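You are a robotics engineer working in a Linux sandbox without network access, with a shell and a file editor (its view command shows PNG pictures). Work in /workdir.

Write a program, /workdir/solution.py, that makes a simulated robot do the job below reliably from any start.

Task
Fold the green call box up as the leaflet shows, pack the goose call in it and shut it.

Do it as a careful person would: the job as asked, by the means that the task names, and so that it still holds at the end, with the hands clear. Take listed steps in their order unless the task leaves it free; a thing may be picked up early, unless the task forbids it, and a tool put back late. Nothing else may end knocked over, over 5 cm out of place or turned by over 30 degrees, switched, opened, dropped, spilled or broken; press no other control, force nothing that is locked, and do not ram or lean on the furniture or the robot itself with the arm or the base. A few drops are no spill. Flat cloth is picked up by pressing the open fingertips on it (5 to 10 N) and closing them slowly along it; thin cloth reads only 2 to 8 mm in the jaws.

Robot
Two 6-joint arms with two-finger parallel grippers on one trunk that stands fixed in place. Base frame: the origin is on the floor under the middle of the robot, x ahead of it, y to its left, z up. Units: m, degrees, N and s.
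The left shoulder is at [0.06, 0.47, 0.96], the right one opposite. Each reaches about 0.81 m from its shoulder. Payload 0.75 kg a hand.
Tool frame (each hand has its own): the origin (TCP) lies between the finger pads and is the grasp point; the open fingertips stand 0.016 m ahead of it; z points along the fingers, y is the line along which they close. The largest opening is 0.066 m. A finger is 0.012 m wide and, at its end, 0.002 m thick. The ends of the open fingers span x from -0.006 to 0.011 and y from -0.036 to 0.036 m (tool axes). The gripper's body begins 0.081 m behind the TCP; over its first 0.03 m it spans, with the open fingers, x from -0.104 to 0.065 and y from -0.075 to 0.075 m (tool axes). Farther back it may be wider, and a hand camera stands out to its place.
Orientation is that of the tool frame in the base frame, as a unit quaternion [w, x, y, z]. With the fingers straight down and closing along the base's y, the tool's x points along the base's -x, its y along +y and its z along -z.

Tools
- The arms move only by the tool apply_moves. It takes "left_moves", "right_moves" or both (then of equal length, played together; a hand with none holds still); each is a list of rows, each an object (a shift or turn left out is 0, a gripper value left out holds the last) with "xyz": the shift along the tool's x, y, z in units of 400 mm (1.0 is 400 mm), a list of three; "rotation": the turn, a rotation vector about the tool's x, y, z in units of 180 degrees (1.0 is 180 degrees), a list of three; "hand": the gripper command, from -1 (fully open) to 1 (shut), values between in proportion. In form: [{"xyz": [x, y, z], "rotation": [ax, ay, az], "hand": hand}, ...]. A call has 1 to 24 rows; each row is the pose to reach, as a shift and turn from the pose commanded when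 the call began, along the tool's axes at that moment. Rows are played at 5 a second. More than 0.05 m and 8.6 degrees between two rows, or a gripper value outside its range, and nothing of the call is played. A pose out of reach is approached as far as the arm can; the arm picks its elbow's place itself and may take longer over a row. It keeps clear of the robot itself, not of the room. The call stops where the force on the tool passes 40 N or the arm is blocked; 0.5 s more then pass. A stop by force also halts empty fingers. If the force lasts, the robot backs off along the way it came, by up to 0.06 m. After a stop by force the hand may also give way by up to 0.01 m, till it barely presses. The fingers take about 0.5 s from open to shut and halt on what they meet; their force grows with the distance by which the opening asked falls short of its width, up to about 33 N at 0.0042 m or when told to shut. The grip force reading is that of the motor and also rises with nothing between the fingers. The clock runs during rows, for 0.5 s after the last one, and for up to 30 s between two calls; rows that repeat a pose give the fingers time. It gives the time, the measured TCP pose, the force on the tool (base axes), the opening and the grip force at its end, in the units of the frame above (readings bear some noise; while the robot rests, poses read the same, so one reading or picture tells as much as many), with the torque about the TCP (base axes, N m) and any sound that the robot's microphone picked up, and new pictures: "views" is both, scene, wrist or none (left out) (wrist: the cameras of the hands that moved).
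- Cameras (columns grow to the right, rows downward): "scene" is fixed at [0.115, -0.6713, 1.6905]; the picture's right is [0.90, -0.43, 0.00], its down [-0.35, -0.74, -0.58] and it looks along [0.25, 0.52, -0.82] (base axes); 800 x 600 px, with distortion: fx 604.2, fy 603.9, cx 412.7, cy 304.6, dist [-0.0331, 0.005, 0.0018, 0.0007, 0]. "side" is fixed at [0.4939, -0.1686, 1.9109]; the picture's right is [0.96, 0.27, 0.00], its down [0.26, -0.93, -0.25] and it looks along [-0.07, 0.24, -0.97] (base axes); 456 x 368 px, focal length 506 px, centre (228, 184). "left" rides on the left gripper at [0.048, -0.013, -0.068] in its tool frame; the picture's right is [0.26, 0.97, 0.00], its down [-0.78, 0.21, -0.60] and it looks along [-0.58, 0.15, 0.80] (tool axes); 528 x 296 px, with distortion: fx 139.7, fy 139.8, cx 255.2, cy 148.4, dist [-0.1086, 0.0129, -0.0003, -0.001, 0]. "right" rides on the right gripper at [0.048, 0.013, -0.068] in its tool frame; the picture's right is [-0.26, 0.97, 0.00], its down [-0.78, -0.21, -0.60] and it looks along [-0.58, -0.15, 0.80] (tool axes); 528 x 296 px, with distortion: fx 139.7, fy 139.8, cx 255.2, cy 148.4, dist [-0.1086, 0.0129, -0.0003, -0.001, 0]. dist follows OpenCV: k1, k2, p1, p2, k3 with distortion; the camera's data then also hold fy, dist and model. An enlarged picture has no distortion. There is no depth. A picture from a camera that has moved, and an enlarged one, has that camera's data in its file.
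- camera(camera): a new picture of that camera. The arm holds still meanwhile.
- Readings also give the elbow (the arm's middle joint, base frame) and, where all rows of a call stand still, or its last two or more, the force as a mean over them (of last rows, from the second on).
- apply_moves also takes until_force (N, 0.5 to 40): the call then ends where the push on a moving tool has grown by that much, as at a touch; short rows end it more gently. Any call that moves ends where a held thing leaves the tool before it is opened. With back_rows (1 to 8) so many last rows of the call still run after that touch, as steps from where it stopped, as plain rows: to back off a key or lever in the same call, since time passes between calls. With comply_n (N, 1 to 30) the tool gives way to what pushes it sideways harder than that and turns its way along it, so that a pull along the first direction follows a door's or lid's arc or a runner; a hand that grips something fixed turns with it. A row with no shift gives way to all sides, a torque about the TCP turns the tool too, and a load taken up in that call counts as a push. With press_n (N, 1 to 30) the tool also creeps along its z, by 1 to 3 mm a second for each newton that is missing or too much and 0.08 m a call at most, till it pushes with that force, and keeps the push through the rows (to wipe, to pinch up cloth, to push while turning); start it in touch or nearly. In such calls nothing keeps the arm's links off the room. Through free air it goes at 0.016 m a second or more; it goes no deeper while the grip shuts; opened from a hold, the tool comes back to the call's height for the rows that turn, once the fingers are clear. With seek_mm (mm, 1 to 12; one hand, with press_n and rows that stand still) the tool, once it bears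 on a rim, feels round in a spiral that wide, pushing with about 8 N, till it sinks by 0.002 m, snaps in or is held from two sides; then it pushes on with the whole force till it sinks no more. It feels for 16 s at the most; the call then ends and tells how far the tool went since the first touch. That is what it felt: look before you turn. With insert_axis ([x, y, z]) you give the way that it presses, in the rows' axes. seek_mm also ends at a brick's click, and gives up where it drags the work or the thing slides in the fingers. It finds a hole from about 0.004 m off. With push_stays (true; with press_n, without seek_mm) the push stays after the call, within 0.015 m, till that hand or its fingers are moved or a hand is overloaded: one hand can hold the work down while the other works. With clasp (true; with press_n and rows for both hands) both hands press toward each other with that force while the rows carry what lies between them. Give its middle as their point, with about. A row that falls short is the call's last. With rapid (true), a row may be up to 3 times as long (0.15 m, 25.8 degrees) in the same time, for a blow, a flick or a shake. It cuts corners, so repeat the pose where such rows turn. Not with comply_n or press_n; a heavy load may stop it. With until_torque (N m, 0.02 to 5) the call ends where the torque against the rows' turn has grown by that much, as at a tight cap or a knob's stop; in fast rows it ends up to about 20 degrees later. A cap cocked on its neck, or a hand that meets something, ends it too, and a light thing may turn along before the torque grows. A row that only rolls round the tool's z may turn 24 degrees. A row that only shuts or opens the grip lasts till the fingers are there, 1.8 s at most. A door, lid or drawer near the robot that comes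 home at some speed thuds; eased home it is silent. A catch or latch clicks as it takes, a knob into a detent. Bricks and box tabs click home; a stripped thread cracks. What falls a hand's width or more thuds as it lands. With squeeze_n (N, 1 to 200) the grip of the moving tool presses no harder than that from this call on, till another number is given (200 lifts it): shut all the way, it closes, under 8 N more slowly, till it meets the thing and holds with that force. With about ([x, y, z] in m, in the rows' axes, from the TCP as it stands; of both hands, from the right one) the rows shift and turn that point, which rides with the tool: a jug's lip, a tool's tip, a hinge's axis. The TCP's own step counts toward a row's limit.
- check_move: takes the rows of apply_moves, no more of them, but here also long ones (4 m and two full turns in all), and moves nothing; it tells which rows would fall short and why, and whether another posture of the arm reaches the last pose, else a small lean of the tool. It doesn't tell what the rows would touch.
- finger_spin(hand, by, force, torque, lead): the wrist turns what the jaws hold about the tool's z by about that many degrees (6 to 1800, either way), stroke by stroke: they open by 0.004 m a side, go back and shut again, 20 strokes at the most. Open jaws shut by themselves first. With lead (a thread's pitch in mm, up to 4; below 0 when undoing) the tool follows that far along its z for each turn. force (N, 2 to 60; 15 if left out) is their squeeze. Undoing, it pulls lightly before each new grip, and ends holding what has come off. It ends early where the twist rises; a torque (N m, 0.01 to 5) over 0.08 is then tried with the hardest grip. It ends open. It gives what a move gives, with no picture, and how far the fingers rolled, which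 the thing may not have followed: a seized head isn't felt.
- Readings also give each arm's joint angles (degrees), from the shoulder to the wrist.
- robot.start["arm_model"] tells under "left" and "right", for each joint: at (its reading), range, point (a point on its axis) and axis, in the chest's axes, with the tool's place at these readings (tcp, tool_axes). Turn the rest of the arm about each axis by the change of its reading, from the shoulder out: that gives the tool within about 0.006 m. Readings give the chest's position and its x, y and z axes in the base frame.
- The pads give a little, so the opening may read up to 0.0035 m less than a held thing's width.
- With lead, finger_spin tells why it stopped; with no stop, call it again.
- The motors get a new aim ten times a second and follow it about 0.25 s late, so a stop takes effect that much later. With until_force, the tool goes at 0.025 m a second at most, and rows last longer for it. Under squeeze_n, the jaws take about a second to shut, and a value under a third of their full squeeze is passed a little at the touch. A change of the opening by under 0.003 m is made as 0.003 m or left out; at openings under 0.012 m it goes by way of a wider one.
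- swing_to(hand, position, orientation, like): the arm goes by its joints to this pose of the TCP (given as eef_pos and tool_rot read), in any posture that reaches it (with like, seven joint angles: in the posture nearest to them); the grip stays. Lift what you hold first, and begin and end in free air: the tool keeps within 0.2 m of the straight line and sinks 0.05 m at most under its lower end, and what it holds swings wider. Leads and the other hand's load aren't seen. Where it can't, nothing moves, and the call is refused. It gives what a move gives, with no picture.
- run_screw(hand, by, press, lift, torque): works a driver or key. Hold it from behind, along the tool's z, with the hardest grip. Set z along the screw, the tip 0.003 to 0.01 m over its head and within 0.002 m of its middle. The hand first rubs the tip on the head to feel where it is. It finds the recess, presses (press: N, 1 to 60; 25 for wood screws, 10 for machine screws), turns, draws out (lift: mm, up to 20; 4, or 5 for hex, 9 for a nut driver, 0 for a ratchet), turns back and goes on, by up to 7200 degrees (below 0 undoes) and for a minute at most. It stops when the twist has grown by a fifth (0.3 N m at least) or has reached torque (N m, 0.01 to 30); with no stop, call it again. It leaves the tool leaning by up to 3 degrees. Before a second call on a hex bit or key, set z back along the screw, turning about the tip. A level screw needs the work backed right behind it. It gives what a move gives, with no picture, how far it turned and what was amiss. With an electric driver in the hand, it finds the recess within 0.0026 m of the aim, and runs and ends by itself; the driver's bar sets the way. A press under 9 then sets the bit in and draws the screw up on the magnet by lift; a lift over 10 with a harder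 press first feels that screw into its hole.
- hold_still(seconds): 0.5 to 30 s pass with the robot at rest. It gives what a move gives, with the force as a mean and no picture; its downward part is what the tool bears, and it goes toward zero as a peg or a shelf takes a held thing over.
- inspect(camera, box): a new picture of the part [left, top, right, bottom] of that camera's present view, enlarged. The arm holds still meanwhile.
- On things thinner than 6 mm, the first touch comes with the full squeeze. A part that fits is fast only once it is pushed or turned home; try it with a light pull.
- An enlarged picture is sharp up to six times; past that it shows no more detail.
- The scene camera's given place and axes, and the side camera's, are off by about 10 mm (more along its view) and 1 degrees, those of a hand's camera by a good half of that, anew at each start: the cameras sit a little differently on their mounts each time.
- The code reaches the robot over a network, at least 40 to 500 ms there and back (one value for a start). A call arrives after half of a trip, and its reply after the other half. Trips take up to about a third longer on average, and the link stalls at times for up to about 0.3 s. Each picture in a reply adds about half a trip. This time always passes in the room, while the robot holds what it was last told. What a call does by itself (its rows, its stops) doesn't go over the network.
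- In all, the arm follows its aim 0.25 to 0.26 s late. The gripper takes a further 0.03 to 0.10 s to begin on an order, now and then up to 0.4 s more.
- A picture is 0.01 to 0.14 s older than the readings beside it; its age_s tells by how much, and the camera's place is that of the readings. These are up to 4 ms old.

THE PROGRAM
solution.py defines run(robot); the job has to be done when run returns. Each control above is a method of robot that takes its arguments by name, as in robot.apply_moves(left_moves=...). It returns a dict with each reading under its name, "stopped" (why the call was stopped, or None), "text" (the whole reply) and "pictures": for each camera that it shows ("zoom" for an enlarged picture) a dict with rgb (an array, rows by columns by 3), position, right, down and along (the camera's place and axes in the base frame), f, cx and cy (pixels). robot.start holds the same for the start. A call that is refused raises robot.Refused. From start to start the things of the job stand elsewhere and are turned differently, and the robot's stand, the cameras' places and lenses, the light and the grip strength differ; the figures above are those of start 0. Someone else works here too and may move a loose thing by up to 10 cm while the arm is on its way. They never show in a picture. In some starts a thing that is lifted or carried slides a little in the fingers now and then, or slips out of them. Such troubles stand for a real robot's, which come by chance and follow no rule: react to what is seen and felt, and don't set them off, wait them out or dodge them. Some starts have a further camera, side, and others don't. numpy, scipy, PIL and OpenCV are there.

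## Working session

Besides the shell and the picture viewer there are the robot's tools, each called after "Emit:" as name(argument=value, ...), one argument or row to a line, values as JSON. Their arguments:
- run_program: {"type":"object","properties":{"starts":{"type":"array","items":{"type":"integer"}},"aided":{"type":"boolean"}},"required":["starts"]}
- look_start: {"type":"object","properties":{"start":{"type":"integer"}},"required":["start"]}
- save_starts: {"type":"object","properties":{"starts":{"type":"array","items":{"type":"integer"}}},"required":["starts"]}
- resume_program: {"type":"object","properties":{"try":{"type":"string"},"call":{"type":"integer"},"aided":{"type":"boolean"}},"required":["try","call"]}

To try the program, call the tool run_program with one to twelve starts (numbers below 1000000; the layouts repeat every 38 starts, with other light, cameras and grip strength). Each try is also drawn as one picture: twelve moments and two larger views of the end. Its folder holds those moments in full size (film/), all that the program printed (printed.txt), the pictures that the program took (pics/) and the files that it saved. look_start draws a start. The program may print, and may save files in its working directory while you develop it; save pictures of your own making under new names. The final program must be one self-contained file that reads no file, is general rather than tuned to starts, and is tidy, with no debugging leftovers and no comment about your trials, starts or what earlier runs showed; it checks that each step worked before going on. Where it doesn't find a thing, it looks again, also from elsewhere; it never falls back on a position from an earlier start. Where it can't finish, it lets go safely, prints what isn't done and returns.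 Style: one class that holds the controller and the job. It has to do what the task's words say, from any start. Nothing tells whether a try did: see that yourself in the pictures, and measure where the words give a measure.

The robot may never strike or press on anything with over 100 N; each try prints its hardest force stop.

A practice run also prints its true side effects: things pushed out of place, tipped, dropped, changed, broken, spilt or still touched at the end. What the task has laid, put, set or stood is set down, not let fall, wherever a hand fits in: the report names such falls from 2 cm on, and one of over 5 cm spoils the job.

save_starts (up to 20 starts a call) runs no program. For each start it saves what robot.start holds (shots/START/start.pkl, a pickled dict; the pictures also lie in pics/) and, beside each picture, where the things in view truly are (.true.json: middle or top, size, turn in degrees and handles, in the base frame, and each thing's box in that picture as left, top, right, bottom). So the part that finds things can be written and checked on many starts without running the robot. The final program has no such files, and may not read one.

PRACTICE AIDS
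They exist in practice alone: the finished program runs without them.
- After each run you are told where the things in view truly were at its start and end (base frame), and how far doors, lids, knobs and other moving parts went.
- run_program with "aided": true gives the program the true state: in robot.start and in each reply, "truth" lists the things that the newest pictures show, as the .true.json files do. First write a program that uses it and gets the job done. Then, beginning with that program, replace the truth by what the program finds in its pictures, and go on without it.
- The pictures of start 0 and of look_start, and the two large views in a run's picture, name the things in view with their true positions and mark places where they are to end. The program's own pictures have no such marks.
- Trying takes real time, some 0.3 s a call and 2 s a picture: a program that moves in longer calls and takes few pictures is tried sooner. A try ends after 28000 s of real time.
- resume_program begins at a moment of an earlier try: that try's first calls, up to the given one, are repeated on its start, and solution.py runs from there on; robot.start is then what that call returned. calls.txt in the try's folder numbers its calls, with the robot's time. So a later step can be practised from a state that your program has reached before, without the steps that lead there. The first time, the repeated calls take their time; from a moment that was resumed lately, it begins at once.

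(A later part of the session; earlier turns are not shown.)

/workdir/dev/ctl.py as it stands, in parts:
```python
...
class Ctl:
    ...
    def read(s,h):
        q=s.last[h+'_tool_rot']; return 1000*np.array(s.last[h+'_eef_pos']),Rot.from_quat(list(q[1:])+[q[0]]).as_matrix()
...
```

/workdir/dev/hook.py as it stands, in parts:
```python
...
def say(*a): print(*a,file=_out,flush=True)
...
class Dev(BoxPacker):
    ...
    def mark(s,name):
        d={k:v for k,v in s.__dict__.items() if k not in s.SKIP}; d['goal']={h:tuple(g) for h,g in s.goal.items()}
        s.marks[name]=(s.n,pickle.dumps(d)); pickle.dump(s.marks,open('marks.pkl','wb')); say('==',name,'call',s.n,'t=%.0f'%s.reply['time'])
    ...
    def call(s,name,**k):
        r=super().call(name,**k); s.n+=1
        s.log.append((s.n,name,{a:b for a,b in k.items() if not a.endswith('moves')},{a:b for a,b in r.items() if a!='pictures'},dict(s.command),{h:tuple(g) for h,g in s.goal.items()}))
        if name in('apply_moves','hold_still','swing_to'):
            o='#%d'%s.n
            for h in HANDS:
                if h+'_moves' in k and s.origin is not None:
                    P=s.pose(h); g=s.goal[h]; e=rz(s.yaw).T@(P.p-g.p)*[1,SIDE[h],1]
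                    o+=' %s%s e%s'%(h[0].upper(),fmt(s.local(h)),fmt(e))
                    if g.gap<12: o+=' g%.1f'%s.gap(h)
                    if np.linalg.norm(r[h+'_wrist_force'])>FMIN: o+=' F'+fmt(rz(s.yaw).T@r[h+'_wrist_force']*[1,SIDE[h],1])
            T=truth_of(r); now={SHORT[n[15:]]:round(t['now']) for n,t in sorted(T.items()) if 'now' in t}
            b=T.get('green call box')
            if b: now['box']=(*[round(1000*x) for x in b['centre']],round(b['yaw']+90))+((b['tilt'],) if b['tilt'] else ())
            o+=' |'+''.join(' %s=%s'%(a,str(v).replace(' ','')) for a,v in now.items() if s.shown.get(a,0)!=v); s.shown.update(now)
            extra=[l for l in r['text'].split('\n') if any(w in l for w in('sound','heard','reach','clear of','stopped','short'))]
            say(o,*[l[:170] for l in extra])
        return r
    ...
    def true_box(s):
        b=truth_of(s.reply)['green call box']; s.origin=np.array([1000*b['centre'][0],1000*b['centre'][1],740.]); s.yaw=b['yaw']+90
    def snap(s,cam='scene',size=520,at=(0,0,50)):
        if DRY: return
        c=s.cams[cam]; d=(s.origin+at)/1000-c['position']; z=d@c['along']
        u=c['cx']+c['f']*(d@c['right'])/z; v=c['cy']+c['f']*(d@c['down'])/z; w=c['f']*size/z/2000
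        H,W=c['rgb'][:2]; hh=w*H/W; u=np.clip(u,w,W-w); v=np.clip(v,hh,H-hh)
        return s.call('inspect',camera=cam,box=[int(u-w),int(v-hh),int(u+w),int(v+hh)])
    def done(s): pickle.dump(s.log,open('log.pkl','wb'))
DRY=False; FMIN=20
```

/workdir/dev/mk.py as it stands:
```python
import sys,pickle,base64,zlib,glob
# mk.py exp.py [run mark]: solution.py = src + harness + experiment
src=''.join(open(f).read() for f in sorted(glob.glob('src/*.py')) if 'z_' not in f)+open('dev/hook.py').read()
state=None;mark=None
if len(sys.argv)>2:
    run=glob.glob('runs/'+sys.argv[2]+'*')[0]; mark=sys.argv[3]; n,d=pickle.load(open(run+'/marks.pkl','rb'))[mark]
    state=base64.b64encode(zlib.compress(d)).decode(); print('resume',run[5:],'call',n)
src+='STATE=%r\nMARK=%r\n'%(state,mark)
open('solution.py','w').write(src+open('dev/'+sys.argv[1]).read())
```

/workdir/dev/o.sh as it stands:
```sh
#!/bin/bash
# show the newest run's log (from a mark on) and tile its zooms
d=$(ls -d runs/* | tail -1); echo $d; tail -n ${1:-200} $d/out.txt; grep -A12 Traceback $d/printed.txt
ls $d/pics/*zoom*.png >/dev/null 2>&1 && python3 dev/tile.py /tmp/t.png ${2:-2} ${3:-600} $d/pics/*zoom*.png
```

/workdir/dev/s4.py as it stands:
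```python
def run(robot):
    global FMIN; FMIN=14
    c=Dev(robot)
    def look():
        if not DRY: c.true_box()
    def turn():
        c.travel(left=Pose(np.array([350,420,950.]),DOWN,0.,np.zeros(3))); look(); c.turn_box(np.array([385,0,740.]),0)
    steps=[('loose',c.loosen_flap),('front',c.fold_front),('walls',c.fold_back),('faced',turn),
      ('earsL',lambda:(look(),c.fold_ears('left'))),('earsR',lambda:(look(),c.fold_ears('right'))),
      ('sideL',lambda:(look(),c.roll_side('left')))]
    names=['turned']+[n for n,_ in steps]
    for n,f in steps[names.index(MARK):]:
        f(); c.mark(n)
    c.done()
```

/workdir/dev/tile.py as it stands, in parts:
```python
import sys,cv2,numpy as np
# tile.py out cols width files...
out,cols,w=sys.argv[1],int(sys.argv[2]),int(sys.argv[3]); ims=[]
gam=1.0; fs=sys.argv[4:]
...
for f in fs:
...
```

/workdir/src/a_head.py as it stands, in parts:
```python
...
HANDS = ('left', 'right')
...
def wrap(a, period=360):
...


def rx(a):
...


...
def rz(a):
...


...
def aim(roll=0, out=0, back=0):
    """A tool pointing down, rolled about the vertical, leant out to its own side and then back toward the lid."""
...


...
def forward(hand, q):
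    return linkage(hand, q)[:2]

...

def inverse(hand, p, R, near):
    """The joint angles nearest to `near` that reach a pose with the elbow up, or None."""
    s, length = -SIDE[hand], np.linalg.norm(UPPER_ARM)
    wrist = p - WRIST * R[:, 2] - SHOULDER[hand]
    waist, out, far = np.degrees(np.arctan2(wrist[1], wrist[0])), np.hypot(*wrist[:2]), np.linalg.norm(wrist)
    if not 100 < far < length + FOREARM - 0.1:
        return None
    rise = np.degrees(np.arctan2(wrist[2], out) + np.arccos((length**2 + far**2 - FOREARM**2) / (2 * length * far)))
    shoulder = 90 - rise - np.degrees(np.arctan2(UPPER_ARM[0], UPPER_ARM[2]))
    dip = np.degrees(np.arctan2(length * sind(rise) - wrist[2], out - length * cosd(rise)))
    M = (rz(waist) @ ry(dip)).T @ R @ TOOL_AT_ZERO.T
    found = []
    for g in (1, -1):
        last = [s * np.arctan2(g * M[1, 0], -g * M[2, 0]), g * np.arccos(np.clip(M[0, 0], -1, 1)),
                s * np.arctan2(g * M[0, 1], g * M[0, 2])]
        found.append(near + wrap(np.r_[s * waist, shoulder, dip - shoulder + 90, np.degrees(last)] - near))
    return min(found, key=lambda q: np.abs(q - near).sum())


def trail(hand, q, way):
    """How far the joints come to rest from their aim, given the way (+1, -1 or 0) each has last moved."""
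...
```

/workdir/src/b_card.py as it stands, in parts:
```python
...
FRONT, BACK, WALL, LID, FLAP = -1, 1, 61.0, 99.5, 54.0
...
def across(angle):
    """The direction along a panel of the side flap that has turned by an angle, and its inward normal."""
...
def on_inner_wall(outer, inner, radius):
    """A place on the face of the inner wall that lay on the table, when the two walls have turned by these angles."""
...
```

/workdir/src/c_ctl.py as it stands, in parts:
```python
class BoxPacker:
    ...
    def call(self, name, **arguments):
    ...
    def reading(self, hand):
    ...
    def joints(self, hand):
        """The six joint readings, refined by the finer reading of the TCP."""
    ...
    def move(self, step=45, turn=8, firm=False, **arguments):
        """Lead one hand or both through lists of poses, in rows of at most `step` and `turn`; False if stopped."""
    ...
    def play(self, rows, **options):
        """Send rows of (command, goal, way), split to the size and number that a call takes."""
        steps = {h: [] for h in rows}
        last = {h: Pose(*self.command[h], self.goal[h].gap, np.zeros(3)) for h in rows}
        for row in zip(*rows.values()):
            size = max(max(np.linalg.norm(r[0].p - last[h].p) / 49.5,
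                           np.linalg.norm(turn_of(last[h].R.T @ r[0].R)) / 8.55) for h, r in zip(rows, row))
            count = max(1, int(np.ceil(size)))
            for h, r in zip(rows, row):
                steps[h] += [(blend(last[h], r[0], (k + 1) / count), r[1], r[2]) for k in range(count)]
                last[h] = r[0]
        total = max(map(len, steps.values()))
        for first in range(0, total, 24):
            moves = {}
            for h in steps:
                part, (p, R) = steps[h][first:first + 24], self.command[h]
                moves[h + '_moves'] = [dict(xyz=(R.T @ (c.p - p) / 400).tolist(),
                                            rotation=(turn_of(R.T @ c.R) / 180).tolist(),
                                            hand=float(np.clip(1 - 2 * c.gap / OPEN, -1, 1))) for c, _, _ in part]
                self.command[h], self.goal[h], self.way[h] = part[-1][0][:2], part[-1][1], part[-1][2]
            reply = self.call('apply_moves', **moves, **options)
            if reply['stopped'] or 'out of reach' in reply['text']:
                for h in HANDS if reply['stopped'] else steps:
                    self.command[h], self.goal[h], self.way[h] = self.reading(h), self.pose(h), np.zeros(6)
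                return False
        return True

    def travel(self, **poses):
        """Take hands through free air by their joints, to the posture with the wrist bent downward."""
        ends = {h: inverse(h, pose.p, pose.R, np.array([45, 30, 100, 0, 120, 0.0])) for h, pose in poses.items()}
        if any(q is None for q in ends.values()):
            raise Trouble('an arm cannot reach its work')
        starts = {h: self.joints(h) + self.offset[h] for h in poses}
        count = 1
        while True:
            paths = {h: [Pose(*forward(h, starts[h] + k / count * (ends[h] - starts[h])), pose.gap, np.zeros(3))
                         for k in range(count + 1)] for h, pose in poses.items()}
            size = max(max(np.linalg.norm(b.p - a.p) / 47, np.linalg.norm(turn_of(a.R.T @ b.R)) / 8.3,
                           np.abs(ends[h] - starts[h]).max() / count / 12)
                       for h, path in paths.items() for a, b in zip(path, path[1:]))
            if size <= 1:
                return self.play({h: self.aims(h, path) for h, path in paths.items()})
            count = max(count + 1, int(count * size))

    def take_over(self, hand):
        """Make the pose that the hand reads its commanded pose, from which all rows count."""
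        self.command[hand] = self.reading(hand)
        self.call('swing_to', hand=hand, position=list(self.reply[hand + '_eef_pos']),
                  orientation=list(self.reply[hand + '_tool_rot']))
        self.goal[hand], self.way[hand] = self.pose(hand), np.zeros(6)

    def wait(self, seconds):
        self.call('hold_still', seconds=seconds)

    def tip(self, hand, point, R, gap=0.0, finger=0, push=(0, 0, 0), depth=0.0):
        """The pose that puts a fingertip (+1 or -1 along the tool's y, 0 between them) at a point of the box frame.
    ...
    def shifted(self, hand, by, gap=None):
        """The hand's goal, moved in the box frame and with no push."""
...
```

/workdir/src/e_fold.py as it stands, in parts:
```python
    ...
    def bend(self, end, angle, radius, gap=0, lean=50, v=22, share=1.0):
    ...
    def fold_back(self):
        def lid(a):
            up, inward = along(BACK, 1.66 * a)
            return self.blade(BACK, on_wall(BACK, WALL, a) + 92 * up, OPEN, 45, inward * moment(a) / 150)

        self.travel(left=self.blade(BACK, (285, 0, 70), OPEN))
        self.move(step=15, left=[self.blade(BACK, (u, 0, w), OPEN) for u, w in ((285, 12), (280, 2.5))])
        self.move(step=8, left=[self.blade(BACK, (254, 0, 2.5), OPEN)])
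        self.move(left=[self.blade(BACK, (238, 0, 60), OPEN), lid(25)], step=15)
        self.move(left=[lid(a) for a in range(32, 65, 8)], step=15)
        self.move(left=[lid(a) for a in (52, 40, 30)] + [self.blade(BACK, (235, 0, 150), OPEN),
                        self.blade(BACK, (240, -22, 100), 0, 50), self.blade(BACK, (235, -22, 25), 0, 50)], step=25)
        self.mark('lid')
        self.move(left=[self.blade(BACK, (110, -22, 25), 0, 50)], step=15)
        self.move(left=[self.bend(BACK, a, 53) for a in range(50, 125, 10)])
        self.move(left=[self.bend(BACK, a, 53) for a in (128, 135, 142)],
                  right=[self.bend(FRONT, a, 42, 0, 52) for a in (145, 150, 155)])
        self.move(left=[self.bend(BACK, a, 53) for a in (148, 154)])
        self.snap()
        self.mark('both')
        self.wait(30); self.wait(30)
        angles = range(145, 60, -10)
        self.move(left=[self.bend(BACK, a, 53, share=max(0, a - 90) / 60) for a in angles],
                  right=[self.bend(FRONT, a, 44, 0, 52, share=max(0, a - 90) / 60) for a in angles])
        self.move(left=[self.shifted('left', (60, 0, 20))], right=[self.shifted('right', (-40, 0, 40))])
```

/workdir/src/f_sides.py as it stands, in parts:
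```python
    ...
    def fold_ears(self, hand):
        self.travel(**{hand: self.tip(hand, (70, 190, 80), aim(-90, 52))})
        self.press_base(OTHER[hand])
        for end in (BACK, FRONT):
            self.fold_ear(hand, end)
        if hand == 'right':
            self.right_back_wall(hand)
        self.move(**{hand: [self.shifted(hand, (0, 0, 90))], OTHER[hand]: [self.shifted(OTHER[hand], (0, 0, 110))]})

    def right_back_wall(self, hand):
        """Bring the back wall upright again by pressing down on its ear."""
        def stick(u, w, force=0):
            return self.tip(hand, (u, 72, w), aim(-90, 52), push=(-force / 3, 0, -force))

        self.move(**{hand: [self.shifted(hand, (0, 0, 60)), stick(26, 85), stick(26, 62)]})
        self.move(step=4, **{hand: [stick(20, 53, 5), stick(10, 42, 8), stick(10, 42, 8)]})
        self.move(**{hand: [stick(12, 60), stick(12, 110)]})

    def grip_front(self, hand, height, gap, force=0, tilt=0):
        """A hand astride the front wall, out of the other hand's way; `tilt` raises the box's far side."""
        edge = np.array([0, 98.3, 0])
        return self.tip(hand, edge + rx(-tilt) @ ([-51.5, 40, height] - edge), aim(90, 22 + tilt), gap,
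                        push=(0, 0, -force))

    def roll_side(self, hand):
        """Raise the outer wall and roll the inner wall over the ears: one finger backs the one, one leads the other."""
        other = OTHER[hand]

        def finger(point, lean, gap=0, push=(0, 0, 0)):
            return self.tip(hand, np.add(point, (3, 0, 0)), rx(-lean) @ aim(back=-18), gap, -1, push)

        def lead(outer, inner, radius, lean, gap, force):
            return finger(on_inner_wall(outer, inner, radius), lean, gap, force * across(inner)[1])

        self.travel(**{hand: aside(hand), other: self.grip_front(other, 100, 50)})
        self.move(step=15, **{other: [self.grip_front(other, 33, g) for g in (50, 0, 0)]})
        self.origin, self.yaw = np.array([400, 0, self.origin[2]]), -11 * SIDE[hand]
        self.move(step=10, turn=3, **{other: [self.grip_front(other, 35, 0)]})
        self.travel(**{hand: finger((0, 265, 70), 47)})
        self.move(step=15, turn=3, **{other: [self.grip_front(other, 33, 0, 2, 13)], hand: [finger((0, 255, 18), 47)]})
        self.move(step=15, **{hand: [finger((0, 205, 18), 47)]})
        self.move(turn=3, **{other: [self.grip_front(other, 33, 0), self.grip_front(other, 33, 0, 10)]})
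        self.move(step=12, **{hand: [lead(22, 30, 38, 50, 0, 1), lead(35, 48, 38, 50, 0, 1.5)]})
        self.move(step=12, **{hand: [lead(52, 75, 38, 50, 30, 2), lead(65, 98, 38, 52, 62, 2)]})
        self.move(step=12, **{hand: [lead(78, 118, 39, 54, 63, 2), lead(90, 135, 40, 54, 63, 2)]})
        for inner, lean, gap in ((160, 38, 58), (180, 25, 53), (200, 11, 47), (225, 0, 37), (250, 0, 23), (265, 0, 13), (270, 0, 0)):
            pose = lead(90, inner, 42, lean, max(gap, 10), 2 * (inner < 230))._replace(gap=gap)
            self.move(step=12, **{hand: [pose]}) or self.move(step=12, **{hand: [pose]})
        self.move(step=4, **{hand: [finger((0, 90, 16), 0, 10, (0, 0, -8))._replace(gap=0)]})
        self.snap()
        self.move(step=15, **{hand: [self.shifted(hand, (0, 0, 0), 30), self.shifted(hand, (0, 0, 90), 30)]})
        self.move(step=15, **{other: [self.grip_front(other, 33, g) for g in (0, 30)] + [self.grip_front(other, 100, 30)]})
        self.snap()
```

```bash
cd /workdir && python3 - <<'EOF'
import pickle,numpy as np
L=pickle.load(open('runs/036_start8/log.pkl','rb'))
for l in L:
    if l[0] in (51,):
        print(l[3]['text'][:1800]); print([k for k in l[3]])
L=pickle.load(open('runs/034_start8/log.pkl','rb'))
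for l in L:
    if l[0] in (126,):
        print(l[3]['text'][:500]); print(l[3]['stopped'])
EOF
```

```text
time: 119.6
left_eef_pos: [0.3703, 0.0861, 0.7943]
left_tool_rot: [0.018, -0.048, 0.9, -0.433]
left_wrist_force: [1.4, 0.6, 2.4]
left_torque: [0.04, -0.06, 0.02]
left_finger_gap: 0.0
left_gripper_force: 25.9
left_joint angles: [37.7, 34.1, 0.0, 114.5, 102.7, 35.9, -48.7]
left_elbow: [0.2321, 0.3371, 1.1749]
right_eef_pos: [0.3607, 0.0284, 0.781]
right_tool_rot: [-0.032, 0.007, 0.893, 0.448]
right_wrist_force: [-0.1, -2.5, 3.0]
right_torque: [0.32, 0.13, -0.01]
right_finger_gap: 0.0
right_gripper_force: 0.0
right_joint angles: [47.4, 46.5, 0.0, 91.5, 91.4, 35.4, -29.2]
right_elbow: [0.2349, -0.2789, 1.123]
left joints allow a turn about the tool's z of: [120.0, -220.0]
right joints allow a turn about the tool's z of: [200.0, -140.0]
chest position: [-0.0001, -0.0002, 0.96]
chest axes: [[1.0, 0.0, 0.0002], [0.0, 1.0, 0.0], [-0.0002, 0.0, 1.0]]
stops so far: 1, the hardest at 40 N
stopped in row 3 (right hand): the force on the tool passed its limit at 40 N (the readings are from after the stop); the commanded pose is now the measured one
['stopped', 'text', 'time', 'left_eef_pos', 'left_tool_rot', 'left_wrist_force', 'left_torque', 'left_finger_gap', 'left_gripper_force', 'left_joint angles', 'left_elbow', 'right_eef_pos', 'right_tool_rot', 'right_wrist_force', 'right_torque', 'right_finger_gap', 'right_gripper_force', 'right_joint angles', 'right_elbow', "left joints allow a turn about the tool's z of", "right joints allow a turn about the tool's z of", 'chest position', 'chest axes', 'stops so far', 'stopped in row 3 (right hand)', 'truth']
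time: 328.0
left_eef_pos: [0.4054, 0.0848, 0.7837]
left_tool_rot: [0.146, 0.151, 0.977, -0.038]
left_wrist_force: [-0.5, 0.8, 0.7]
left_torque: [0.08, 0.07, -0.01]
left_finger_gap: 0.0237
left_gripper_force: 2.5
left_joint angles: [51.2, 37.4, 0.0, 91.3, -13.5, 36.6, 43.4]
left_elbow: [0.2041, 0.2909, 1.1619]
right_eef_pos: [0.3091, -0.0322, 0.7864]
right_tool_rot: [-0.128, 0.821, 0.532, 0.162]
right_wrist_force: [1.4, 4.6, 0.7]
right_torque: [-0.37, 0.13, 0.15]
right_finger_gap: 0.0019
right_gr
stopped in row 2 (left hand): the held thing left the tool; the commanded pose is now the measured one
```

```bash
cd /workdir && python3 - <<'EOF'
s=open('src/e_fold.py').read()
a=s.index("        self.move(left=[self.bend(BACK, a, 53) for a in range(50, 125, 10)])"); b=s.index("        self.snap()\n        self.mark('both')")
s=s[:a]+"        self.move(left=[self.bend(BACK, a, 53) for a in (*range(50, 125, 10), 128, 135, 142)])\n"+s[b:]
s=s.replace("self.wait(30); self.wait(30)\n        angles = range(145, 60, -10)","self.wait(30)\n        angles = range(135, 60, -10)")
open('src/e_fold.py','w').write(s)

s=open('src/c_ctl.py').read()
s=s.replace('''                for h in HANDS if reply['stopped'] else steps:
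                    self.command[h], self.goal[h], self.way[h] = self.reading(h), self.pose(h), np.zeros(6)
''','''                for h in HANDS if reply['stopped'] else steps:
                    self.take_over(h)
''')
a=s.index("    def take_over"); b=s.index("    def wait")
s=s[:a]+'''    def take_over(self, hand):
        """Command the pose that keeps the hand where it is: rows count from the commanded pose, which a stop hides."""
        q, self.goal[hand], self.way[hand] = self.joints(hand), self.pose(hand), np.zeros(6)
        p, R = self.command[hand] = forward(hand, q - trail(hand, q, 0))
        self.call('swing_to', hand=hand, position=(p / 1000).tolist(),
                  orientation=np.roll(Rotation.from_matrix(R).as_quat(), 1).tolist())

'''+s[b:]
open('src/c_ctl.py','w').write(s)

s=open('src/f_sides.py').read()
s=s.replace('''        if hand == 'right':
            self.right_back_wall(hand)
''','')
a=s.index("    def right_back_wall"); b=s.index("    def grip_front")
s=s[:a]+'''    def on_ear(self, hand, u, w, force=0):
        """The shut fingers laid across the top of the back ear: pressing there brings the back wall upright."""
        return self.tip(hand, (u + 8, 72, w), rz(20) @ aim(-90, 52), push=(-force / 3, 0, -force))

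'''+s[b:]
a=s.index("        for inner, lean, gap in ((160")
s=s[:a]+'''        self.move(step=12, **{hand: [lead(90, 165, 42, 35, 57, 2)]})
        self.move(step=15, **{other: [self.grip_front(other, 33, g) for g in (0, 30)] + [self.grip_front(other, 100, 30)]})
        self.travel(**{other: self.on_ear(other, 0, 110)})
        self.move(**{other: [self.on_ear(other, 26, 85), self.on_ear(other, 26, 62)]})
        self.move(step=4, **{other: [self.on_ear(other, 20, 53, 5), self.on_ear(other, 12, 44, 6)]})
        self.snap()
        self.mark('held')
        for inner, lean, gap in ((185, 22, 52), (200, 11, 47), (225, 0, 37), (245, 0, 26), (255, 0, 20), (263, 0, 15), (270, 0, 0)):
            pose = lead(90, inner, 42, lean, max(gap, 10), 2 * (inner < 230))._replace(gap=gap)
            self.move(step=12, **{hand: [pose]}) or self.move(step=12, **{hand: [pose]})
        self.wait(1)
        self.move(step=15, **{hand: [self.shifted(hand, (0, 0, 0), 30), self.shifted(hand, (0, 0, 90), 30)]})
        self.move(**{other: [self.on_ear(other, 12, 60), self.on_ear(other, 5, 110)]})
        self.snap()
'''
open('src/f_sides.py','w').write(s)
EOF
python3 dev/mk.py s4.py 033 earsR && python3 dev/dry.py 8
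```

```text
resume 033_start8 call 106
  #118 {'right singular': 0}
== held call 121 t=34
  #121 {'left jump': -23}
== sideL call 131 t=45
time 45 calls 25
```

```bash
cd /workdir && python3 - <<'EOF'
s=open('src/f_sides.py').read()
s=s.replace("(u + 8, 72, w), rz(20) @ aim(-90, 52)","(u, 74, w), aim(-90, 67)")
s=s.replace("self.on_ear(other, 0, 110)})","self.on_ear(other, 10, 120)})")
s=s.replace("[self.on_ear(other, 26, 85), self.on_ear(other, 26, 62)]","[self.on_ear(other, 26, 72)]")
s=s.replace("[self.on_ear(other, 20, 53, 5), self.on_ear(other, 12, 44, 6)]","[self.on_ear(other, 20, 61, 4), self.on_ear(other, 12, 52, 6)]")
s=s.replace("[self.on_ear(other, 12, 60), self.on_ear(other, 5, 110)]","[self.on_ear(other, 12, 70), self.on_ear(other, 5, 110)]")
open('src/f_sides.py','w').write(s)
EOF
python3 dev/mk.py s4.py 033 earsR && python3 dev/dry.py 8
```

```text
resume 033_start8 call 106
  #118 {'right singular': 2}
== held call 121 t=34
  #121 {'left jump': -23}
== sideL call 131 t=45
time 45 calls 25
```

```bash
cd /workdir && cat > /tmp/j.py <<'EOF'
exec(open('src/a_head.py').read())
np.set_printoptions(suppress=True,precision=0,linewidth=200)
near=np.array([45,30,100,0,120,0.])
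for yaw in (11,0,-11):
  for name,pt,R in (('grip',(-51,40,100),aim(90,22)),('ear',(10,74,120),aim(-90,67)),('ear',(12,74,52),aim(-90,67)),('ear52',(12,74,52),aim(-90,52))):
    R=rz(yaw)@R; p=np.array([400,0,740])+rz(yaw)@pt-16*R[:,2]
    q=inverse('left',p,R,near); print(yaw,name,q, inverse('left',p,R,np.array([45,30,100,90,60,0.])))
EOF
python3 /tmp/j.py
```

```text
11 grip [ 54.  28.  94.  15.  39. 145.] [ 54.  28.  94. 195. -39. -35.]
11 ear [ 34.  28. 118. -63. -47.  32.] [  34.   28.  118.  117.   47. -148.]
11 ear [ 34.  40. 116. -56. -52.  21.] [  34.   40.  116.  124.   52. -159.]
11 ear52 [ 37.  34. 113. -74. -33.  42.] [  37.   34.  113.  106.   33. -138.]
0 grip [ 50.  29.  92.  20.  44. 127.] [ 50.  29.  92.  20.  44. 127.]
0 ear [ 29.  33. 108. -82. -54.  42.] [  29.   33.  108.   98.   54. -138.]
0 ear [ 29.  44. 105. -77. -56.  33.] [  29.   44.  105.  103.   56. -147.]
0 ear52 [  33.   38.  104.   86.   42. -128.] [  33.   38.  104.   86.   42. -128.]
-11 grip [ 48.  30.  89.  23.  49. 113.] [ 48.  30.  89.  23.  49. 113.]
-11 ear [  27.   39.   95.   83.   63. -130.] [  27.   39.   95.   83.   63. -130.]
-11 ear [  27.   49.   92.   87.   62. -138.] [  27.   49.   92.   87.   62. -138.]
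-11 ear52 [  30.   43.   92.   71.   52. -122.] [  30.   43.   92.   71.   52. -122.]
```

```bash
cd /workdir && python3 - <<'EOF'
s=open('src/f_sides.py').read()
s=s.replace("def on_ear(self, hand, u, w, force=0)","def on_ear(self, hand, u, w, force=0, v=76)")
s=s.replace("(u, 74, w), aim(-90, 67)","(u, v, w), aim(0, 62)")
s=s.replace("self.on_ear(other, 10, 120)})","self.on_ear(other, -10, 110, v=125)})")
s=s.replace("[self.on_ear(other, 26, 72)]","[self.on_ear(other, 24, 72)]")
s=s.replace("[self.on_ear(other, 20, 61, 4), self.on_ear(other, 12, 52, 6)]","[self.on_ear(other, 18, 59, 4), self.on_ear(other, 10, 49, 6)]")
s=s.replace("[self.on_ear(other, 12, 70), self.on_ear(other, 5, 110)]","[self.on_ear(other, 10, 70), self.on_ear(other, -10, 110, v=125)]")
open('src/f_sides.py','w').write(s)
s=open('src/c_ctl.py').read()
s=s.replace("inverse(h, pose.p, pose.R, np.array([45, 30, 100, 0, 120, 0.0]))","inverse(h, pose.p, pose.R)")
open('src/c_ctl.py','w').write(s)
s=open('src/a_head.py').read()
s=s.replace('''def inverse(hand, p, R, near):
    """The joint angles nearest to `near` that reach a pose with the elbow up, or None."""''','''def inverse(hand, p, R, near=None):
    """The joint angles that reach a pose with the elbow up, or None: nearest to `near`, else with the wrist down."""''')
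s=s.replace('''        found.append(near + wrap(np.r_[s * waist, shoulder, dip - shoulder + 90, np.degrees(last)] - near))
    return min(found, key=lambda q: np.abs(q - near).sum())''','''        found.append(np.r_[s * waist, shoulder, dip - shoulder + 90, np.degrees(last)])
    if near is None:
        return found[0]
    return min((near + wrap(q - near) for q in found), key=lambda q: np.abs(q - near).sum())''')
open('src/a_head.py','w').write(s)
EOF
python3 dev/mk.py s4.py 033 earsR && python3 dev/dry.py 8
```

```text
resume 033_start8 call 106
== held call 121 t=33
  #121 {'left jump': -23}
== sideL call 131 t=44
time 44 calls 25
```

Emit:
resume_program(
  try="033_start8",
  call=106,
  aided=true,
)

```text
start 8: the program ran to its end; ended at 346 s after 28 calls; force stops 0; side effects: none; picture: runs/037_start8/film.png
truly, at the start (base frame, m): green call box middle [0.348, 0.035, 0.741], turned -90.0 degrees; goose call middle [0.434, -0.28, 0.756], turned -23.0 degrees; green call box inside top [0.352, 0.035, 0.743], turned -90.0 degrees; green call box left outer wall middle [0.348, 0.164, 0.741], turned to -0.0 degrees (shut 90.0, open 0.0); green call box left front ear middle [0.267, 0.153, 0.741], turned to -0.0 degrees (shut 90.0, open 0.0); green call box left wall top middle [0.348, 0.198, 0.741], turned to -0.0 degrees (shut 90.0, open 0.0); green call box left back ear middle [0.428, 0.152, 0.741], turned to 0.0 degrees (shut 90.0, open 0.0); green call box front wall middle [0.266, 0.035, 0.741], turned to 0.0 degrees (shut 90.0, open 0.0); green call box left inner wall middle [0.348, 0.231, 0.741], turned to -0.0 degrees (shut 90.0, open 0.0); green call box right inner wall middle [0.347, -0.161, 0.741], turned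 to -0.0 degrees (shut 90.0, open 0.0); green call box right wall top middle [0.347, -0.128, 0.741], turned to -0.0 degrees (shut 90.0, open 0.0); green call box back wall middle [0.43, 0.035, 0.741], turned to -0.0 degrees (shut 90.0, open 0.0); green call box right outer wall middle [0.347, -0.094, 0.741], turned to -0.0 degrees (shut 90.0, open 0.0); green call box right front ear middle [0.267, -0.082, 0.741], turned to -0.0 degrees (shut 90.0, open 0.0); green call box left lid wing middle [0.51, 0.144, 0.741], turned to 0.0 degrees (shut 90.0, open 0.0); green call box right back ear middle [0.428, -0.083, 0.741], turned to 0.0 degrees (shut 90.0, open 0.0)
truly, at the end (base frame, m): green call box middle [0.399, -0.007, 0.741], turned -102.0 degrees; goose call middle [0.434, -0.28, 0.756], turned -21.0 degrees; green call box inside top [0.403, -0.008, 0.743], turned -102.0 degrees; green call box left wall top middle [0.418, 0.086, 0.804], turned to 69.6 degrees (shut 90.0, open 0.0); green call box left lid wing middle [0.485, 0.087, 0.851], turned to 0.0 degrees (shut 90.0, open 0.0); green call box right lid wing middle [0.441, -0.128, 0.851], turned to 0.1 degrees (shut 90.0, open 0.0); green call box left inner wall middle [0.418, 0.082, 0.775], turned to 109.0 degrees (shut 90.0, open 0.0); green call box left outer wall middle [0.419, 0.089, 0.772], turned to 89.9 degrees (shut 90.0, open 0.0); green call box right front ear middle [0.352, -0.09, 0.771], turned to 101.9 degrees (shut 90.0, open 0.0); green call box right back ear middle [0.409, -0.105, 0.771], turned to 94.4 degrees (shut 90.0, open 0.0); green call box left front ear middle [0.39, 0.091, 0.771], turned to 89.5 degrees (shut 90.0, open 0.0); green call box left back ear middle [0.447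, 0.08, 0.771], turned to 89.5 degrees (shut 90.0, open 0.0); green call box right outer wall middle [0.374, -0.134, 0.742], turned to 0.1 degrees (shut 90.0, open 0.0); green call box right wall top middle [0.367, -0.167, 0.742], turned to 0.8 degrees (shut 90.0, open 0.0); green call box lid middle [0.463, -0.02, 0.851], turned to -14.7 degrees (shut 90.0, open 0.0); green call box right inner wall middle [0.36, -0.199, 0.742], turned to 0.3 degrees (shut 90.0, open 0.0)
truly, parts that move: green call box left outer wall turns from 90 (shut) to 0 (open) degrees: -0 at the start, -0 to 90.9 on the way, 89.9 at the end; green call box left front ear turns from 90 (shut) to 0 (open) degrees: -0 at the start, -0 to 108.8 on the way, 89.5 at the end; green call box left wall top turns from 90 (shut) to 0 (open) degrees: -0 at the start, -0 to 98.3 on the way, 69.6 at the end; green call box left back ear turns from 90 (shut) to 0 (open) degrees: 0 at the start, 0 to 96 on the way, 89.5 at the end; green call box front wall turns from 90 (shut) to 0 (open) degrees: 0 at the start, 0 to 90.7 on the way, 90.3 at the end; green call box left inner wall turns from 90 (shut) to 0 (open) degrees: -0 at the start, -0 to 110.1 on the way, 109 at the end; green call box right inner wall turns from 90 (shut) to 0 (open) degrees: -0 at the start, -0 to 0.3 on the way, 0.3 at the end; green call box right wall top turns from 90 (shut) to 0 (open) degrees: -0 at the start, -0 to 0.8 on the way, 0.8 at the end
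```

```bash
cd /workdir && dev/o.sh 100 2 600 | cut -c1-170
```

```text
runs/037_start8
#107 L[-55 368 204] e[0 -1 -0] R[-50 47 99] e[1 -1 0] | B=69 F=73 Lbe=96 Lfe=103 Lid=-15 Rbe=94 Rfe=103 box=(389,-2,741,-2)
#108 L[-66 380 204] e[-1 -0 -0] R[-50 39 101] e[2 -1 1] |
#109 R[-52 40 31] e[-0 -0 -2] g1.9 | F=90 box=(387,-3,741,-2)
#110 R[-51 40 34] e[1 -0 -1] g1.9 | B=70 F=88 box=(400,0,743,-11,2)
#111 L[3 267 70] e[0 2 -0] g0.0 |
#112 L[2 256 17] e[-0 1 -1] g0.0 R[-54 50 43] e[-2 1 -2] g1.9 | F=90 Ro=13 box=(395,-3,763,-10,13)
#113 L[2 206 17] e[-1 1 -1] g0.0 | Ro=12 box=(395,-4,763,-10,13)
#114 R[-51 42 31] e[0 2 -2] g1.9 F[-3 5 16] | Li=6 Lo=12 Lt=7 Ro=1 Rt=1 box=(399,-3,742,-12)
#115 L[3 179 69] e[0 -1 0] g0.0 | F=91 Li=9 Lo=34 Lt=10
#116 L[1 119 101] e[-2 -2 -0] | F=90 Li=6 Lo=74 Lt=7
#117 L[5 72 95] e[2 3 -3] | Lfe=104 Li=12 Lo=91 Lt=28 box=(399,-3,741,-12)
#118 L[6 56 81] e[2 2 0] | Lt=58
#119 R[-52 39 101] e[-0 -1 1] | Li=10 Ro=0 box=(398,-5,741,-12)
#120 R[-9 126 111] e[1 1 1] g0.0 | Li=9 box=(398,-7,741,-12)
#121 R[22 78 70] e[-2 2 -2] g0.0 | Lt=57
#122 R[0 73 46] e[-9 -3 -3] g0.0 | B=89 F=89 Lfe=103 Li=8 Rbe=101 Rfe=104 box=(399,-8,741,-11)
== held call 123 t=330
#124 L[4 52 65] e[1 0 -0] | Li=10 Lo=90 Lt=84 Rfe=105
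#125 L[4 52 55] e[1 -1 2] F[-11 7 6] | B=90 F=90 Lfe=109 Li=15 Lt=94
#126 L[4 61 37] e[1 0 0] | Lbe=91 Lfe=91 Li=46 Lo=89 Lt=98
#127 L[2 67 29] e[-1 -5 2] | Lbe=90 Lfe=90 Li=62
#128 L[2 70 27] e[-1 -9 4] | Li=63 Rbe=100 Rfe=103 box=(399,-7,741,-11)
#129 L[2 75 29] e[-1 -9 7] F[10 -12 -4] | Lbe=89 Lfe=89 Li=89 Lt=80
#130 L[3 86 29] e[-0 -9 8] g8.4 F[10 -10 -2] | Lbe=90 Lfe=90 Li=110 Lo=90 Lt=70 box=(399,-7,741,-12)
#131 |
#132 L[3 79 113] e[-0 -1 3] | Li=109
#133 R[-10 123 111] e[0 -2 1] g0.0 | Rbe=94 Rfe=102
== sideL call 134 t=345
```

```bash
cd /workdir && python3 - <<'EOF'
import pickle,numpy as np
for run in ('037','035'):
  L=pickle.load(open('runs/%s_start8/log.pkl'%run,'rb'))
  base=None
  for l in L:
    ks=set(x.split(':')[0] for x in l[3]['text'].split('\n'))
    if base is None: base=ks
    ex=[x for x in l[3]['text'].split('\n') if x.split(':')[0] not in base and l[1]!='inspect']
    if ex: print(run,l[0],ex)
L=pickle.load(open('runs/037_start8/log.pkl','rb'))
for l in L:
    if 124<=l[0]<=133:
        T={t['name'][15:]:t for t in l[3]['truth']}
        print(l[0],l[3]['left_finger_gap'],l[3]['left_gripper_force'],[T[k]['now'] for k in('left outer wall','left wall top','left inner wall','back wall','front wall') if k in T])
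EOF
```

```text
037 109 ['left_mean force: [8.98, -3.02, -0.32]', 'right_mean force: [-0.27, -1.38, 5.36]']
037 131 ['left_mean force: [6.96, -11.55, -1.85]', 'right_mean force: [0.33, 1.55, 9.64]']
035 110 ["left joints allow a turn about the tool's z of: [190.0, -150.0]"]
035 111 ['left_mean force: [9.5, -3.38, 0.11]', 'right_mean force: [0.93, 0.29, 6.15]']
035 113 ["left joints allow a turn about the tool's z of: [110.0, -230.0]"]
035 114 ["left joints allow a turn about the tool's z of: [100.0, -240.0]"]
035 115 ["left joints allow a turn about the tool's z of: [100.0, -240.0]"]
035 118 ["left joints allow a turn about the tool's z of: [110.0, -230.0]"]
035 119 ["left joints allow a turn about the tool's z of: [110.0, -230.0]"]
035 120 ["left joints allow a turn about the tool's z of: [110.0, -230.0]"]
035 121 ["left joints allow a turn about the tool's z of: [140.0, -200.0]"]
035 122 ["left joints allow a turn about the tool's z of: [190.0, -160.0]"]
035 123 ["left joints allow a turn about the tool's z of: [220.0, -130.0]"]
035 124 ["left joints allow a turn about the tool's z of: [220.0, -120.0]"]
035 125 ["left joints allow a turn about the tool's z of: [220.0, -120.0]"]
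035 126 ["left joints allow a turn about the tool's z of: [220.0, -120.0]"]
035 127 ["left joints allow a turn about the tool's z of: [220.0, -120.0]"]
035 129 ["left joints allow a turn about the tool's z of: [220.0, -120.0]"]
035 132 ["left joints allow a turn about the tool's z of: [280.0, -60.0]"]
035 133 ['left_mean force: [0.75, -0.88, 4.9]', 'right_mean force: [8.49, 3.44, -1.12]', "left joints allow a turn about the tool's z of: [280.0, -70.0]"]
035 134 ["left joints allow a turn about the tool's z of: [310.0, -30.0]"]
035 136 ["left joints allow a turn about the tool's z of: [270.0, -80.0]"]
035 139 ["left joints allow a turn about the tool's z of: [310.0, -30.0]"]
035 152 ["left joints allow a turn about the tool's z of: [320.0, -30.0]"]
124 0.0519 0.5 [90.1, 83.5, 9.8, 89.4, 89.4]
125 0.0466 0.2 [90.2, 93.7, 14.6, 89.5, 90.2]
126 0.0376 0.1 [88.8, 98.1, 46.4, 89.6, 90.2]
127 0.0258 0.1 [89.1, 98.3, 61.8, 89.6, 90.2]
128 0.0218 8.7 [89.1, 97.9, 62.9, 89.6, 90.2]
129 0.0164 8.3 [89.0, 80.0, 88.6, 89.6, 90.2]
130 0.0084 25.4 [90.0, 70.0, 110.1, 89.7, 90.2]
131 0.0084 25.2 [90.0, 70.0, 110.1, 89.7, 90.2]
132 0.0302 0.0 [89.9, 69.6, 109.0, 89.7, 90.3]
133 0.0302 0.1 [89.9, 69.6, 109.0]
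```

View /tmp/t.png

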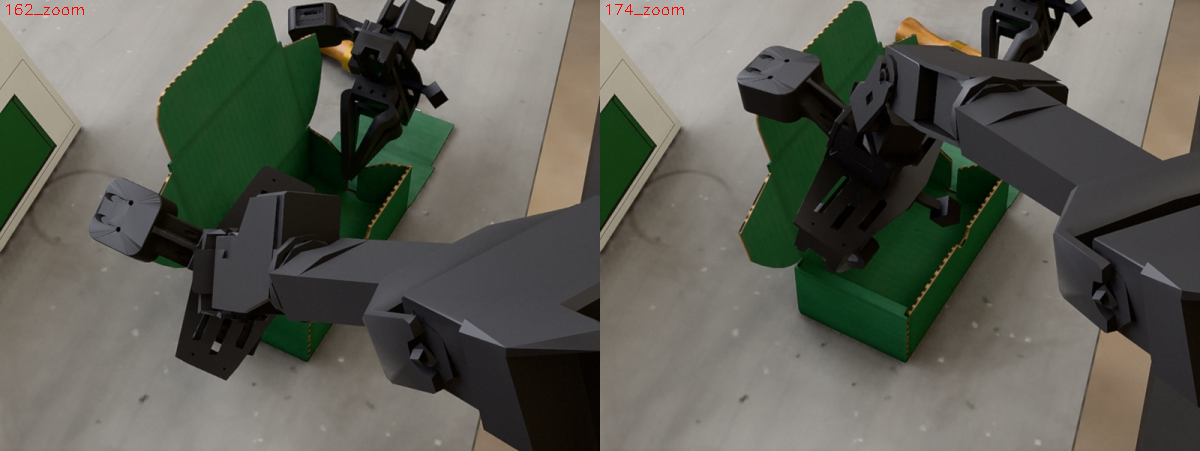

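```bash
cd /workdir && python3 - <<'EOF'
s=open('dev/hook.py').read()
s=s.replace("extra=[l for l in r['text'].split('\\n') if any(w in l for w in('sound','heard','reach','clear of','stopped','short'))]",
 "extra=[l[:110] for l in r['text'].split('\\n') if l and not l.startswith(('time','left','right','chest','stops so far'))]")
open('dev/hook.py','w').write(s)
EOF
cat > dev/t1.py <<'EOF'
def run(robot):
    global FMIN; FMIN=0
    c=Dev(robot); hand='left'; other='right'
    def finger(point, lean, gap=0, push=(0, 0, 0)):
        return c.tip(hand, np.add(point, (3, 0, 0)), rx(-lean) @ aim(back=-18), gap, -1, push)
    def lead(outer, inner, radius, lean, gap, force):
        return finger(on_inner_wall(outer, inner, radius), lean, gap, force * across(inner)[1])
    def go(*p,**k):
        c.move(left=list(p),**k) or c.move(left=[p[-1]],**k); say('    gap',c.gap(hand),c.reply['left_gripper_force'])
    c.true_box() if not DRY else 0
    go(lead(90,185,42,22,52,2),lead(90,200,42,11,47,2),lead(90,225,42,0,37,2),step=12)
    go(lead(90,245,42,0,26,0),step=12)
    mid=lambda w,gap,f=0:c.tip(hand,(3,95,w),aim(back=-18),gap,0,(0,0,-f))
    go(mid(26,0),mid(26,0),squeeze_n=12)
    for w,f in((22,6),(18,10),(16,16)): go(mid(w,0,f),step=3)
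    go(c.shifted(hand,(0,0,0),30),c.shifted(hand,(0,0,90),30),squeeze_n=200)
    c.move(right=[c.on_ear(other, 10, 70), c.on_ear(other, -10, 110, v=125)])
    top=lambda w,f=0:c.tip(hand,(0,82,w),rx(-58)@aim(back=-10),push=(0,0,-f))
    go(top(110),top(72))
    for f in(5,12,20): go(top(66,f),step=3)
    go(top(100)); c.snap()
    c.done()
EOF
python3 dev/mk.py t1.py 037 held && python3 dev/dry.py 8
```

```text
resume 037_start8 call 123
  #123 {'left jump': -23}
time 16 calls 13
```

Emit:
resume_program(
  try="037_start8",
  call=123,
  aided=true,
)

```text
start 8: the program ran to its end; ended at 349 s after 14 calls; force stops 0; side effects: none; picture: runs/038_start8/film.png
truly, at the start (base frame, m): green call box middle [0.348, 0.035, 0.741], turned -90.0 degrees; goose call middle [0.434, -0.28, 0.756], turned -23.0 degrees; green call box inside top [0.352, 0.035, 0.743], turned -90.0 degrees; green call box left outer wall middle [0.348, 0.164, 0.741], turned to -0.0 degrees (shut 90.0, open 0.0); green call box left front ear middle [0.267, 0.153, 0.741], turned to -0.0 degrees (shut 90.0, open 0.0); green call box left wall top middle [0.348, 0.198, 0.741], turned to -0.0 degrees (shut 90.0, open 0.0); green call box left back ear middle [0.428, 0.152, 0.741], turned to 0.0 degrees (shut 90.0, open 0.0); green call box front wall middle [0.266, 0.035, 0.741], turned to 0.0 degrees (shut 90.0, open 0.0); green call box left inner wall middle [0.348, 0.231, 0.741], turned to -0.0 degrees (shut 90.0, open 0.0); green call box right inner wall middle [0.347, -0.161, 0.741], turned to -0.0 degrees (shut 90.0, open 0.0); green call box right wall top middle [0.347, -0.128, 0.741], turned to -0.0 degrees (shut 90.0, open 0.0); green call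 box back wall middle [0.43, 0.035, 0.741], turned to -0.0 degrees (shut 90.0, open 0.0); green call box right outer wall middle [0.347, -0.094, 0.741], turned to -0.0 degrees (shut 90.0, open 0.0); green call box right front ear middle [0.267, -0.082, 0.741], turned to -0.0 degrees (shut 90.0, open 0.0); green call box left lid wing middle [0.51, 0.144, 0.741], turned to 0.0 degrees (shut 90.0, open 0.0); green call box right back ear middle [0.428, -0.083, 0.741], turned to 0.0 degrees (shut 90.0, open 0.0)
truly, at the end (base frame, m): green call box middle [0.392, -0.004, 0.741], turned -101.0 degrees; goose call middle [0.434, -0.28, 0.756], turned -21.0 degrees; green call box inside top [0.395, -0.005, 0.743], turned -101.0 degrees; green call box left inner wall middle [0.413, 0.102, 0.812], turned to 39.3 degrees (shut 90.0, open 0.0); green call box left wall top middle [0.418, 0.128, 0.793], turned to 56.0 degrees (shut 90.0, open 0.0); green call box left lid wing middle [0.489, 0.087, 0.848], turned to 0.0 degrees (shut 90.0, open 0.0); green call box left back ear middle [0.442, 0.08, 0.773], turned to 96.1 degrees (shut 90.0, open 0.0); green call box right lid wing middle [0.446, -0.127, 0.849], turned to 0.1 degrees (shut 90.0, open 0.0); green call box left front ear middle [0.381, 0.095, 0.771], turned to 89.1 degrees (shut 90.0, open 0.0); green call box left outer wall middle [0.415, 0.11, 0.766], turned to 51.9 degrees (shut 90.0, open 0.0); green call box right back ear middle [0.405, -0.102, 0.773], turned to 94.3 degrees (shut 90.0, open 0.0); green call box right front ear middle [0.344, -0.087, 0.771], turned to 101.7 degrees (shut 90.0, open 0.0); green call box right outer wall middle [0.366, -0.131, 0.742], turned to 0.6 degrees (shut 90.0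, open 0.0); green call box right wall top middle [0.359, -0.164, 0.742], turned to 0.7 degrees (shut 90.0, open 0.0); green call box lid middle [0.467, -0.02, 0.848], turned to -14.7 degrees (shut 90.0, open 0.0); green call box right inner wall middle [0.353, -0.196, 0.743], turned to 0.2 degrees (shut 90.0, open 0.0)
truly, parts that move: green call box left outer wall turns from 90 (shut) to 0 (open) degrees: -0 at the start, -0 to 90.9 on the way, 51.9 at the end; green call box left front ear turns from 90 (shut) to 0 (open) degrees: -0 at the start, -0 to 104.5 on the way, 89.1 at the end; green call box left wall top turns from 90 (shut) to 0 (open) degrees: -0 at the start, -0 to 98.8 on the way, 56 at the end; green call box left back ear turns from 90 (shut) to 0 (open) degrees: 0 at the start, 0 to 103.5 on the way, 96.1 at the end; green call box front wall turns from 90 (shut) to 0 (open) degrees: 0 at the start, 0 to 90.7 on the way, 88.8 at the end; green call box left inner wall turns from 90 (shut) to 0 (open) degrees: -0 at the start, -0 to 65.1 on the way, 39.3 at the end; green call box right inner wall turns from 90 (shut) to 0 (open) degrees: -0 at the start, -0 to 0.3 on the way, 0.2 at the end; green call box right wall top turns from 90 (shut) to 0 (open) degrees: -0 at the start, -0 to 0.8 on the way, 0.7 at the end
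```

```bash
cd /workdir && dev/o.sh 100 2 600 | cut -c1-200
```

```text
runs/038_start8
#124 L[4 62 36] e[0 0 -1] F[-9 8 4] | B=89 F=90 Lbe=96 Lfe=96 Li=38 Lo=90 Lt=99 Rbe=102 Rfe=105 Rt=1 box=(399,-9,741,-11)
    gap 37.0 0.2
#125 L[5 70 29] e[1 -2 3] F[3 -3 5] | B=90 Lbe=94 Lfe=94 Li=58 Rbe=104 Rfe=107 box=(399,-11,741,-12)
    gap 23.900000000000002 1.1
#126 L[0 86 28] e[-3 -9 2] g21.8 F[9 -12 -2] | B=89 Lbe=89 Lfe=89 Li=63 Lo=89 Lt=98 Rbe=103 Rfe=106 box=(397,-9,742,-10)
    gap 21.8 9.3
#127 L[0 86 27] e[-3 -9 5] g21.8 F[-2 -3 19] | Li=64 Lt=97 box=(397,-9,741,-10)
    gap 21.8 10.1
#128 L[1 86 24] e[-3 -9 6] g22.7 F[0 -4 23] |
    gap 22.700000000000003 13.6
#129 L[1 85 20] e[-3 -10 4] g23.7 F[0 -4 27] | Li=65 Lt=96
    gap 23.7 13.3
#130 L[4 93 106] e[1 -2 -0] F[-0 -1 -7] | B=90 Li=39 Lo=52 Lt=56 Ro=1 box=(397,-9,742,-10)
    gap 30.4 0.1
#131 R[-9 125 109] e[1 -0 -1] g0.0 F[7 -6 -8] | Lid=-15 Rbe=94 Rfe=102 box=(397,-9,741,-10)
#132 L[0 80 74] e[0 -2 2] g0.0 F[-6 2 5] | B=83 F=89 Li=46 Lo=50 Lt=66
    gap 0.0 25.6
#133 L[-0 80 66] e[-0 -2 0] g0.0 F[1 -0 11] | Lbe=102 Li=48 Lo=55 Lt=68
    gap 0.0 26.3
#134 L[-0 80 66] e[-0 -2 -0] g0.0 F[-3 -2 18] | B=84 Lbe=103 Li=53 Lo=56 Lt=64 box=(397,-8,741,-10)
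    gap 0.0 26.3
#135 L[-0 80 65] e[-0 -2 -1] g0.0 F[5 -4 26] | Lbe=104 Li=57 Lt=61
    gap 0.0 26.0
#136 L[0 81 104] e[0 -1 4] g0.0 F[-1 0 -6] | Lbe=96 Li=39 Lo=52 Lt=56 box=(392,-4,741,-11)
    gap 0.0 26.0
```

```bash
cd /workdir && python3 - <<'EOF'
s=open('dev/t1.py').read()
s=s.replace('''    go(mid(26,0),mid(26,0),squeeze_n=12)
    for w,f in((22,6),(18,10),(16,16)): go(mid(w,0,f),step=3)
''','''    go(mid(30,0),mid(30,0))
    go(mid(30,0),mid(30,0),squeeze_n=15)
    go(mid(30,0),mid(30,0),squeeze_n=9)
    for w,f in((26,6),(22,10),(18,14)): go(mid(w,0,f),step=3)
''')
open('dev/t1.py','w').write(s)
EOF
python3 dev/mk.py t1.py 037 held && python3 dev/dry.py 8
```

```text
resume 037_start8 call 123
  #123 {'left jump': -23}
time 19 calls 15
```

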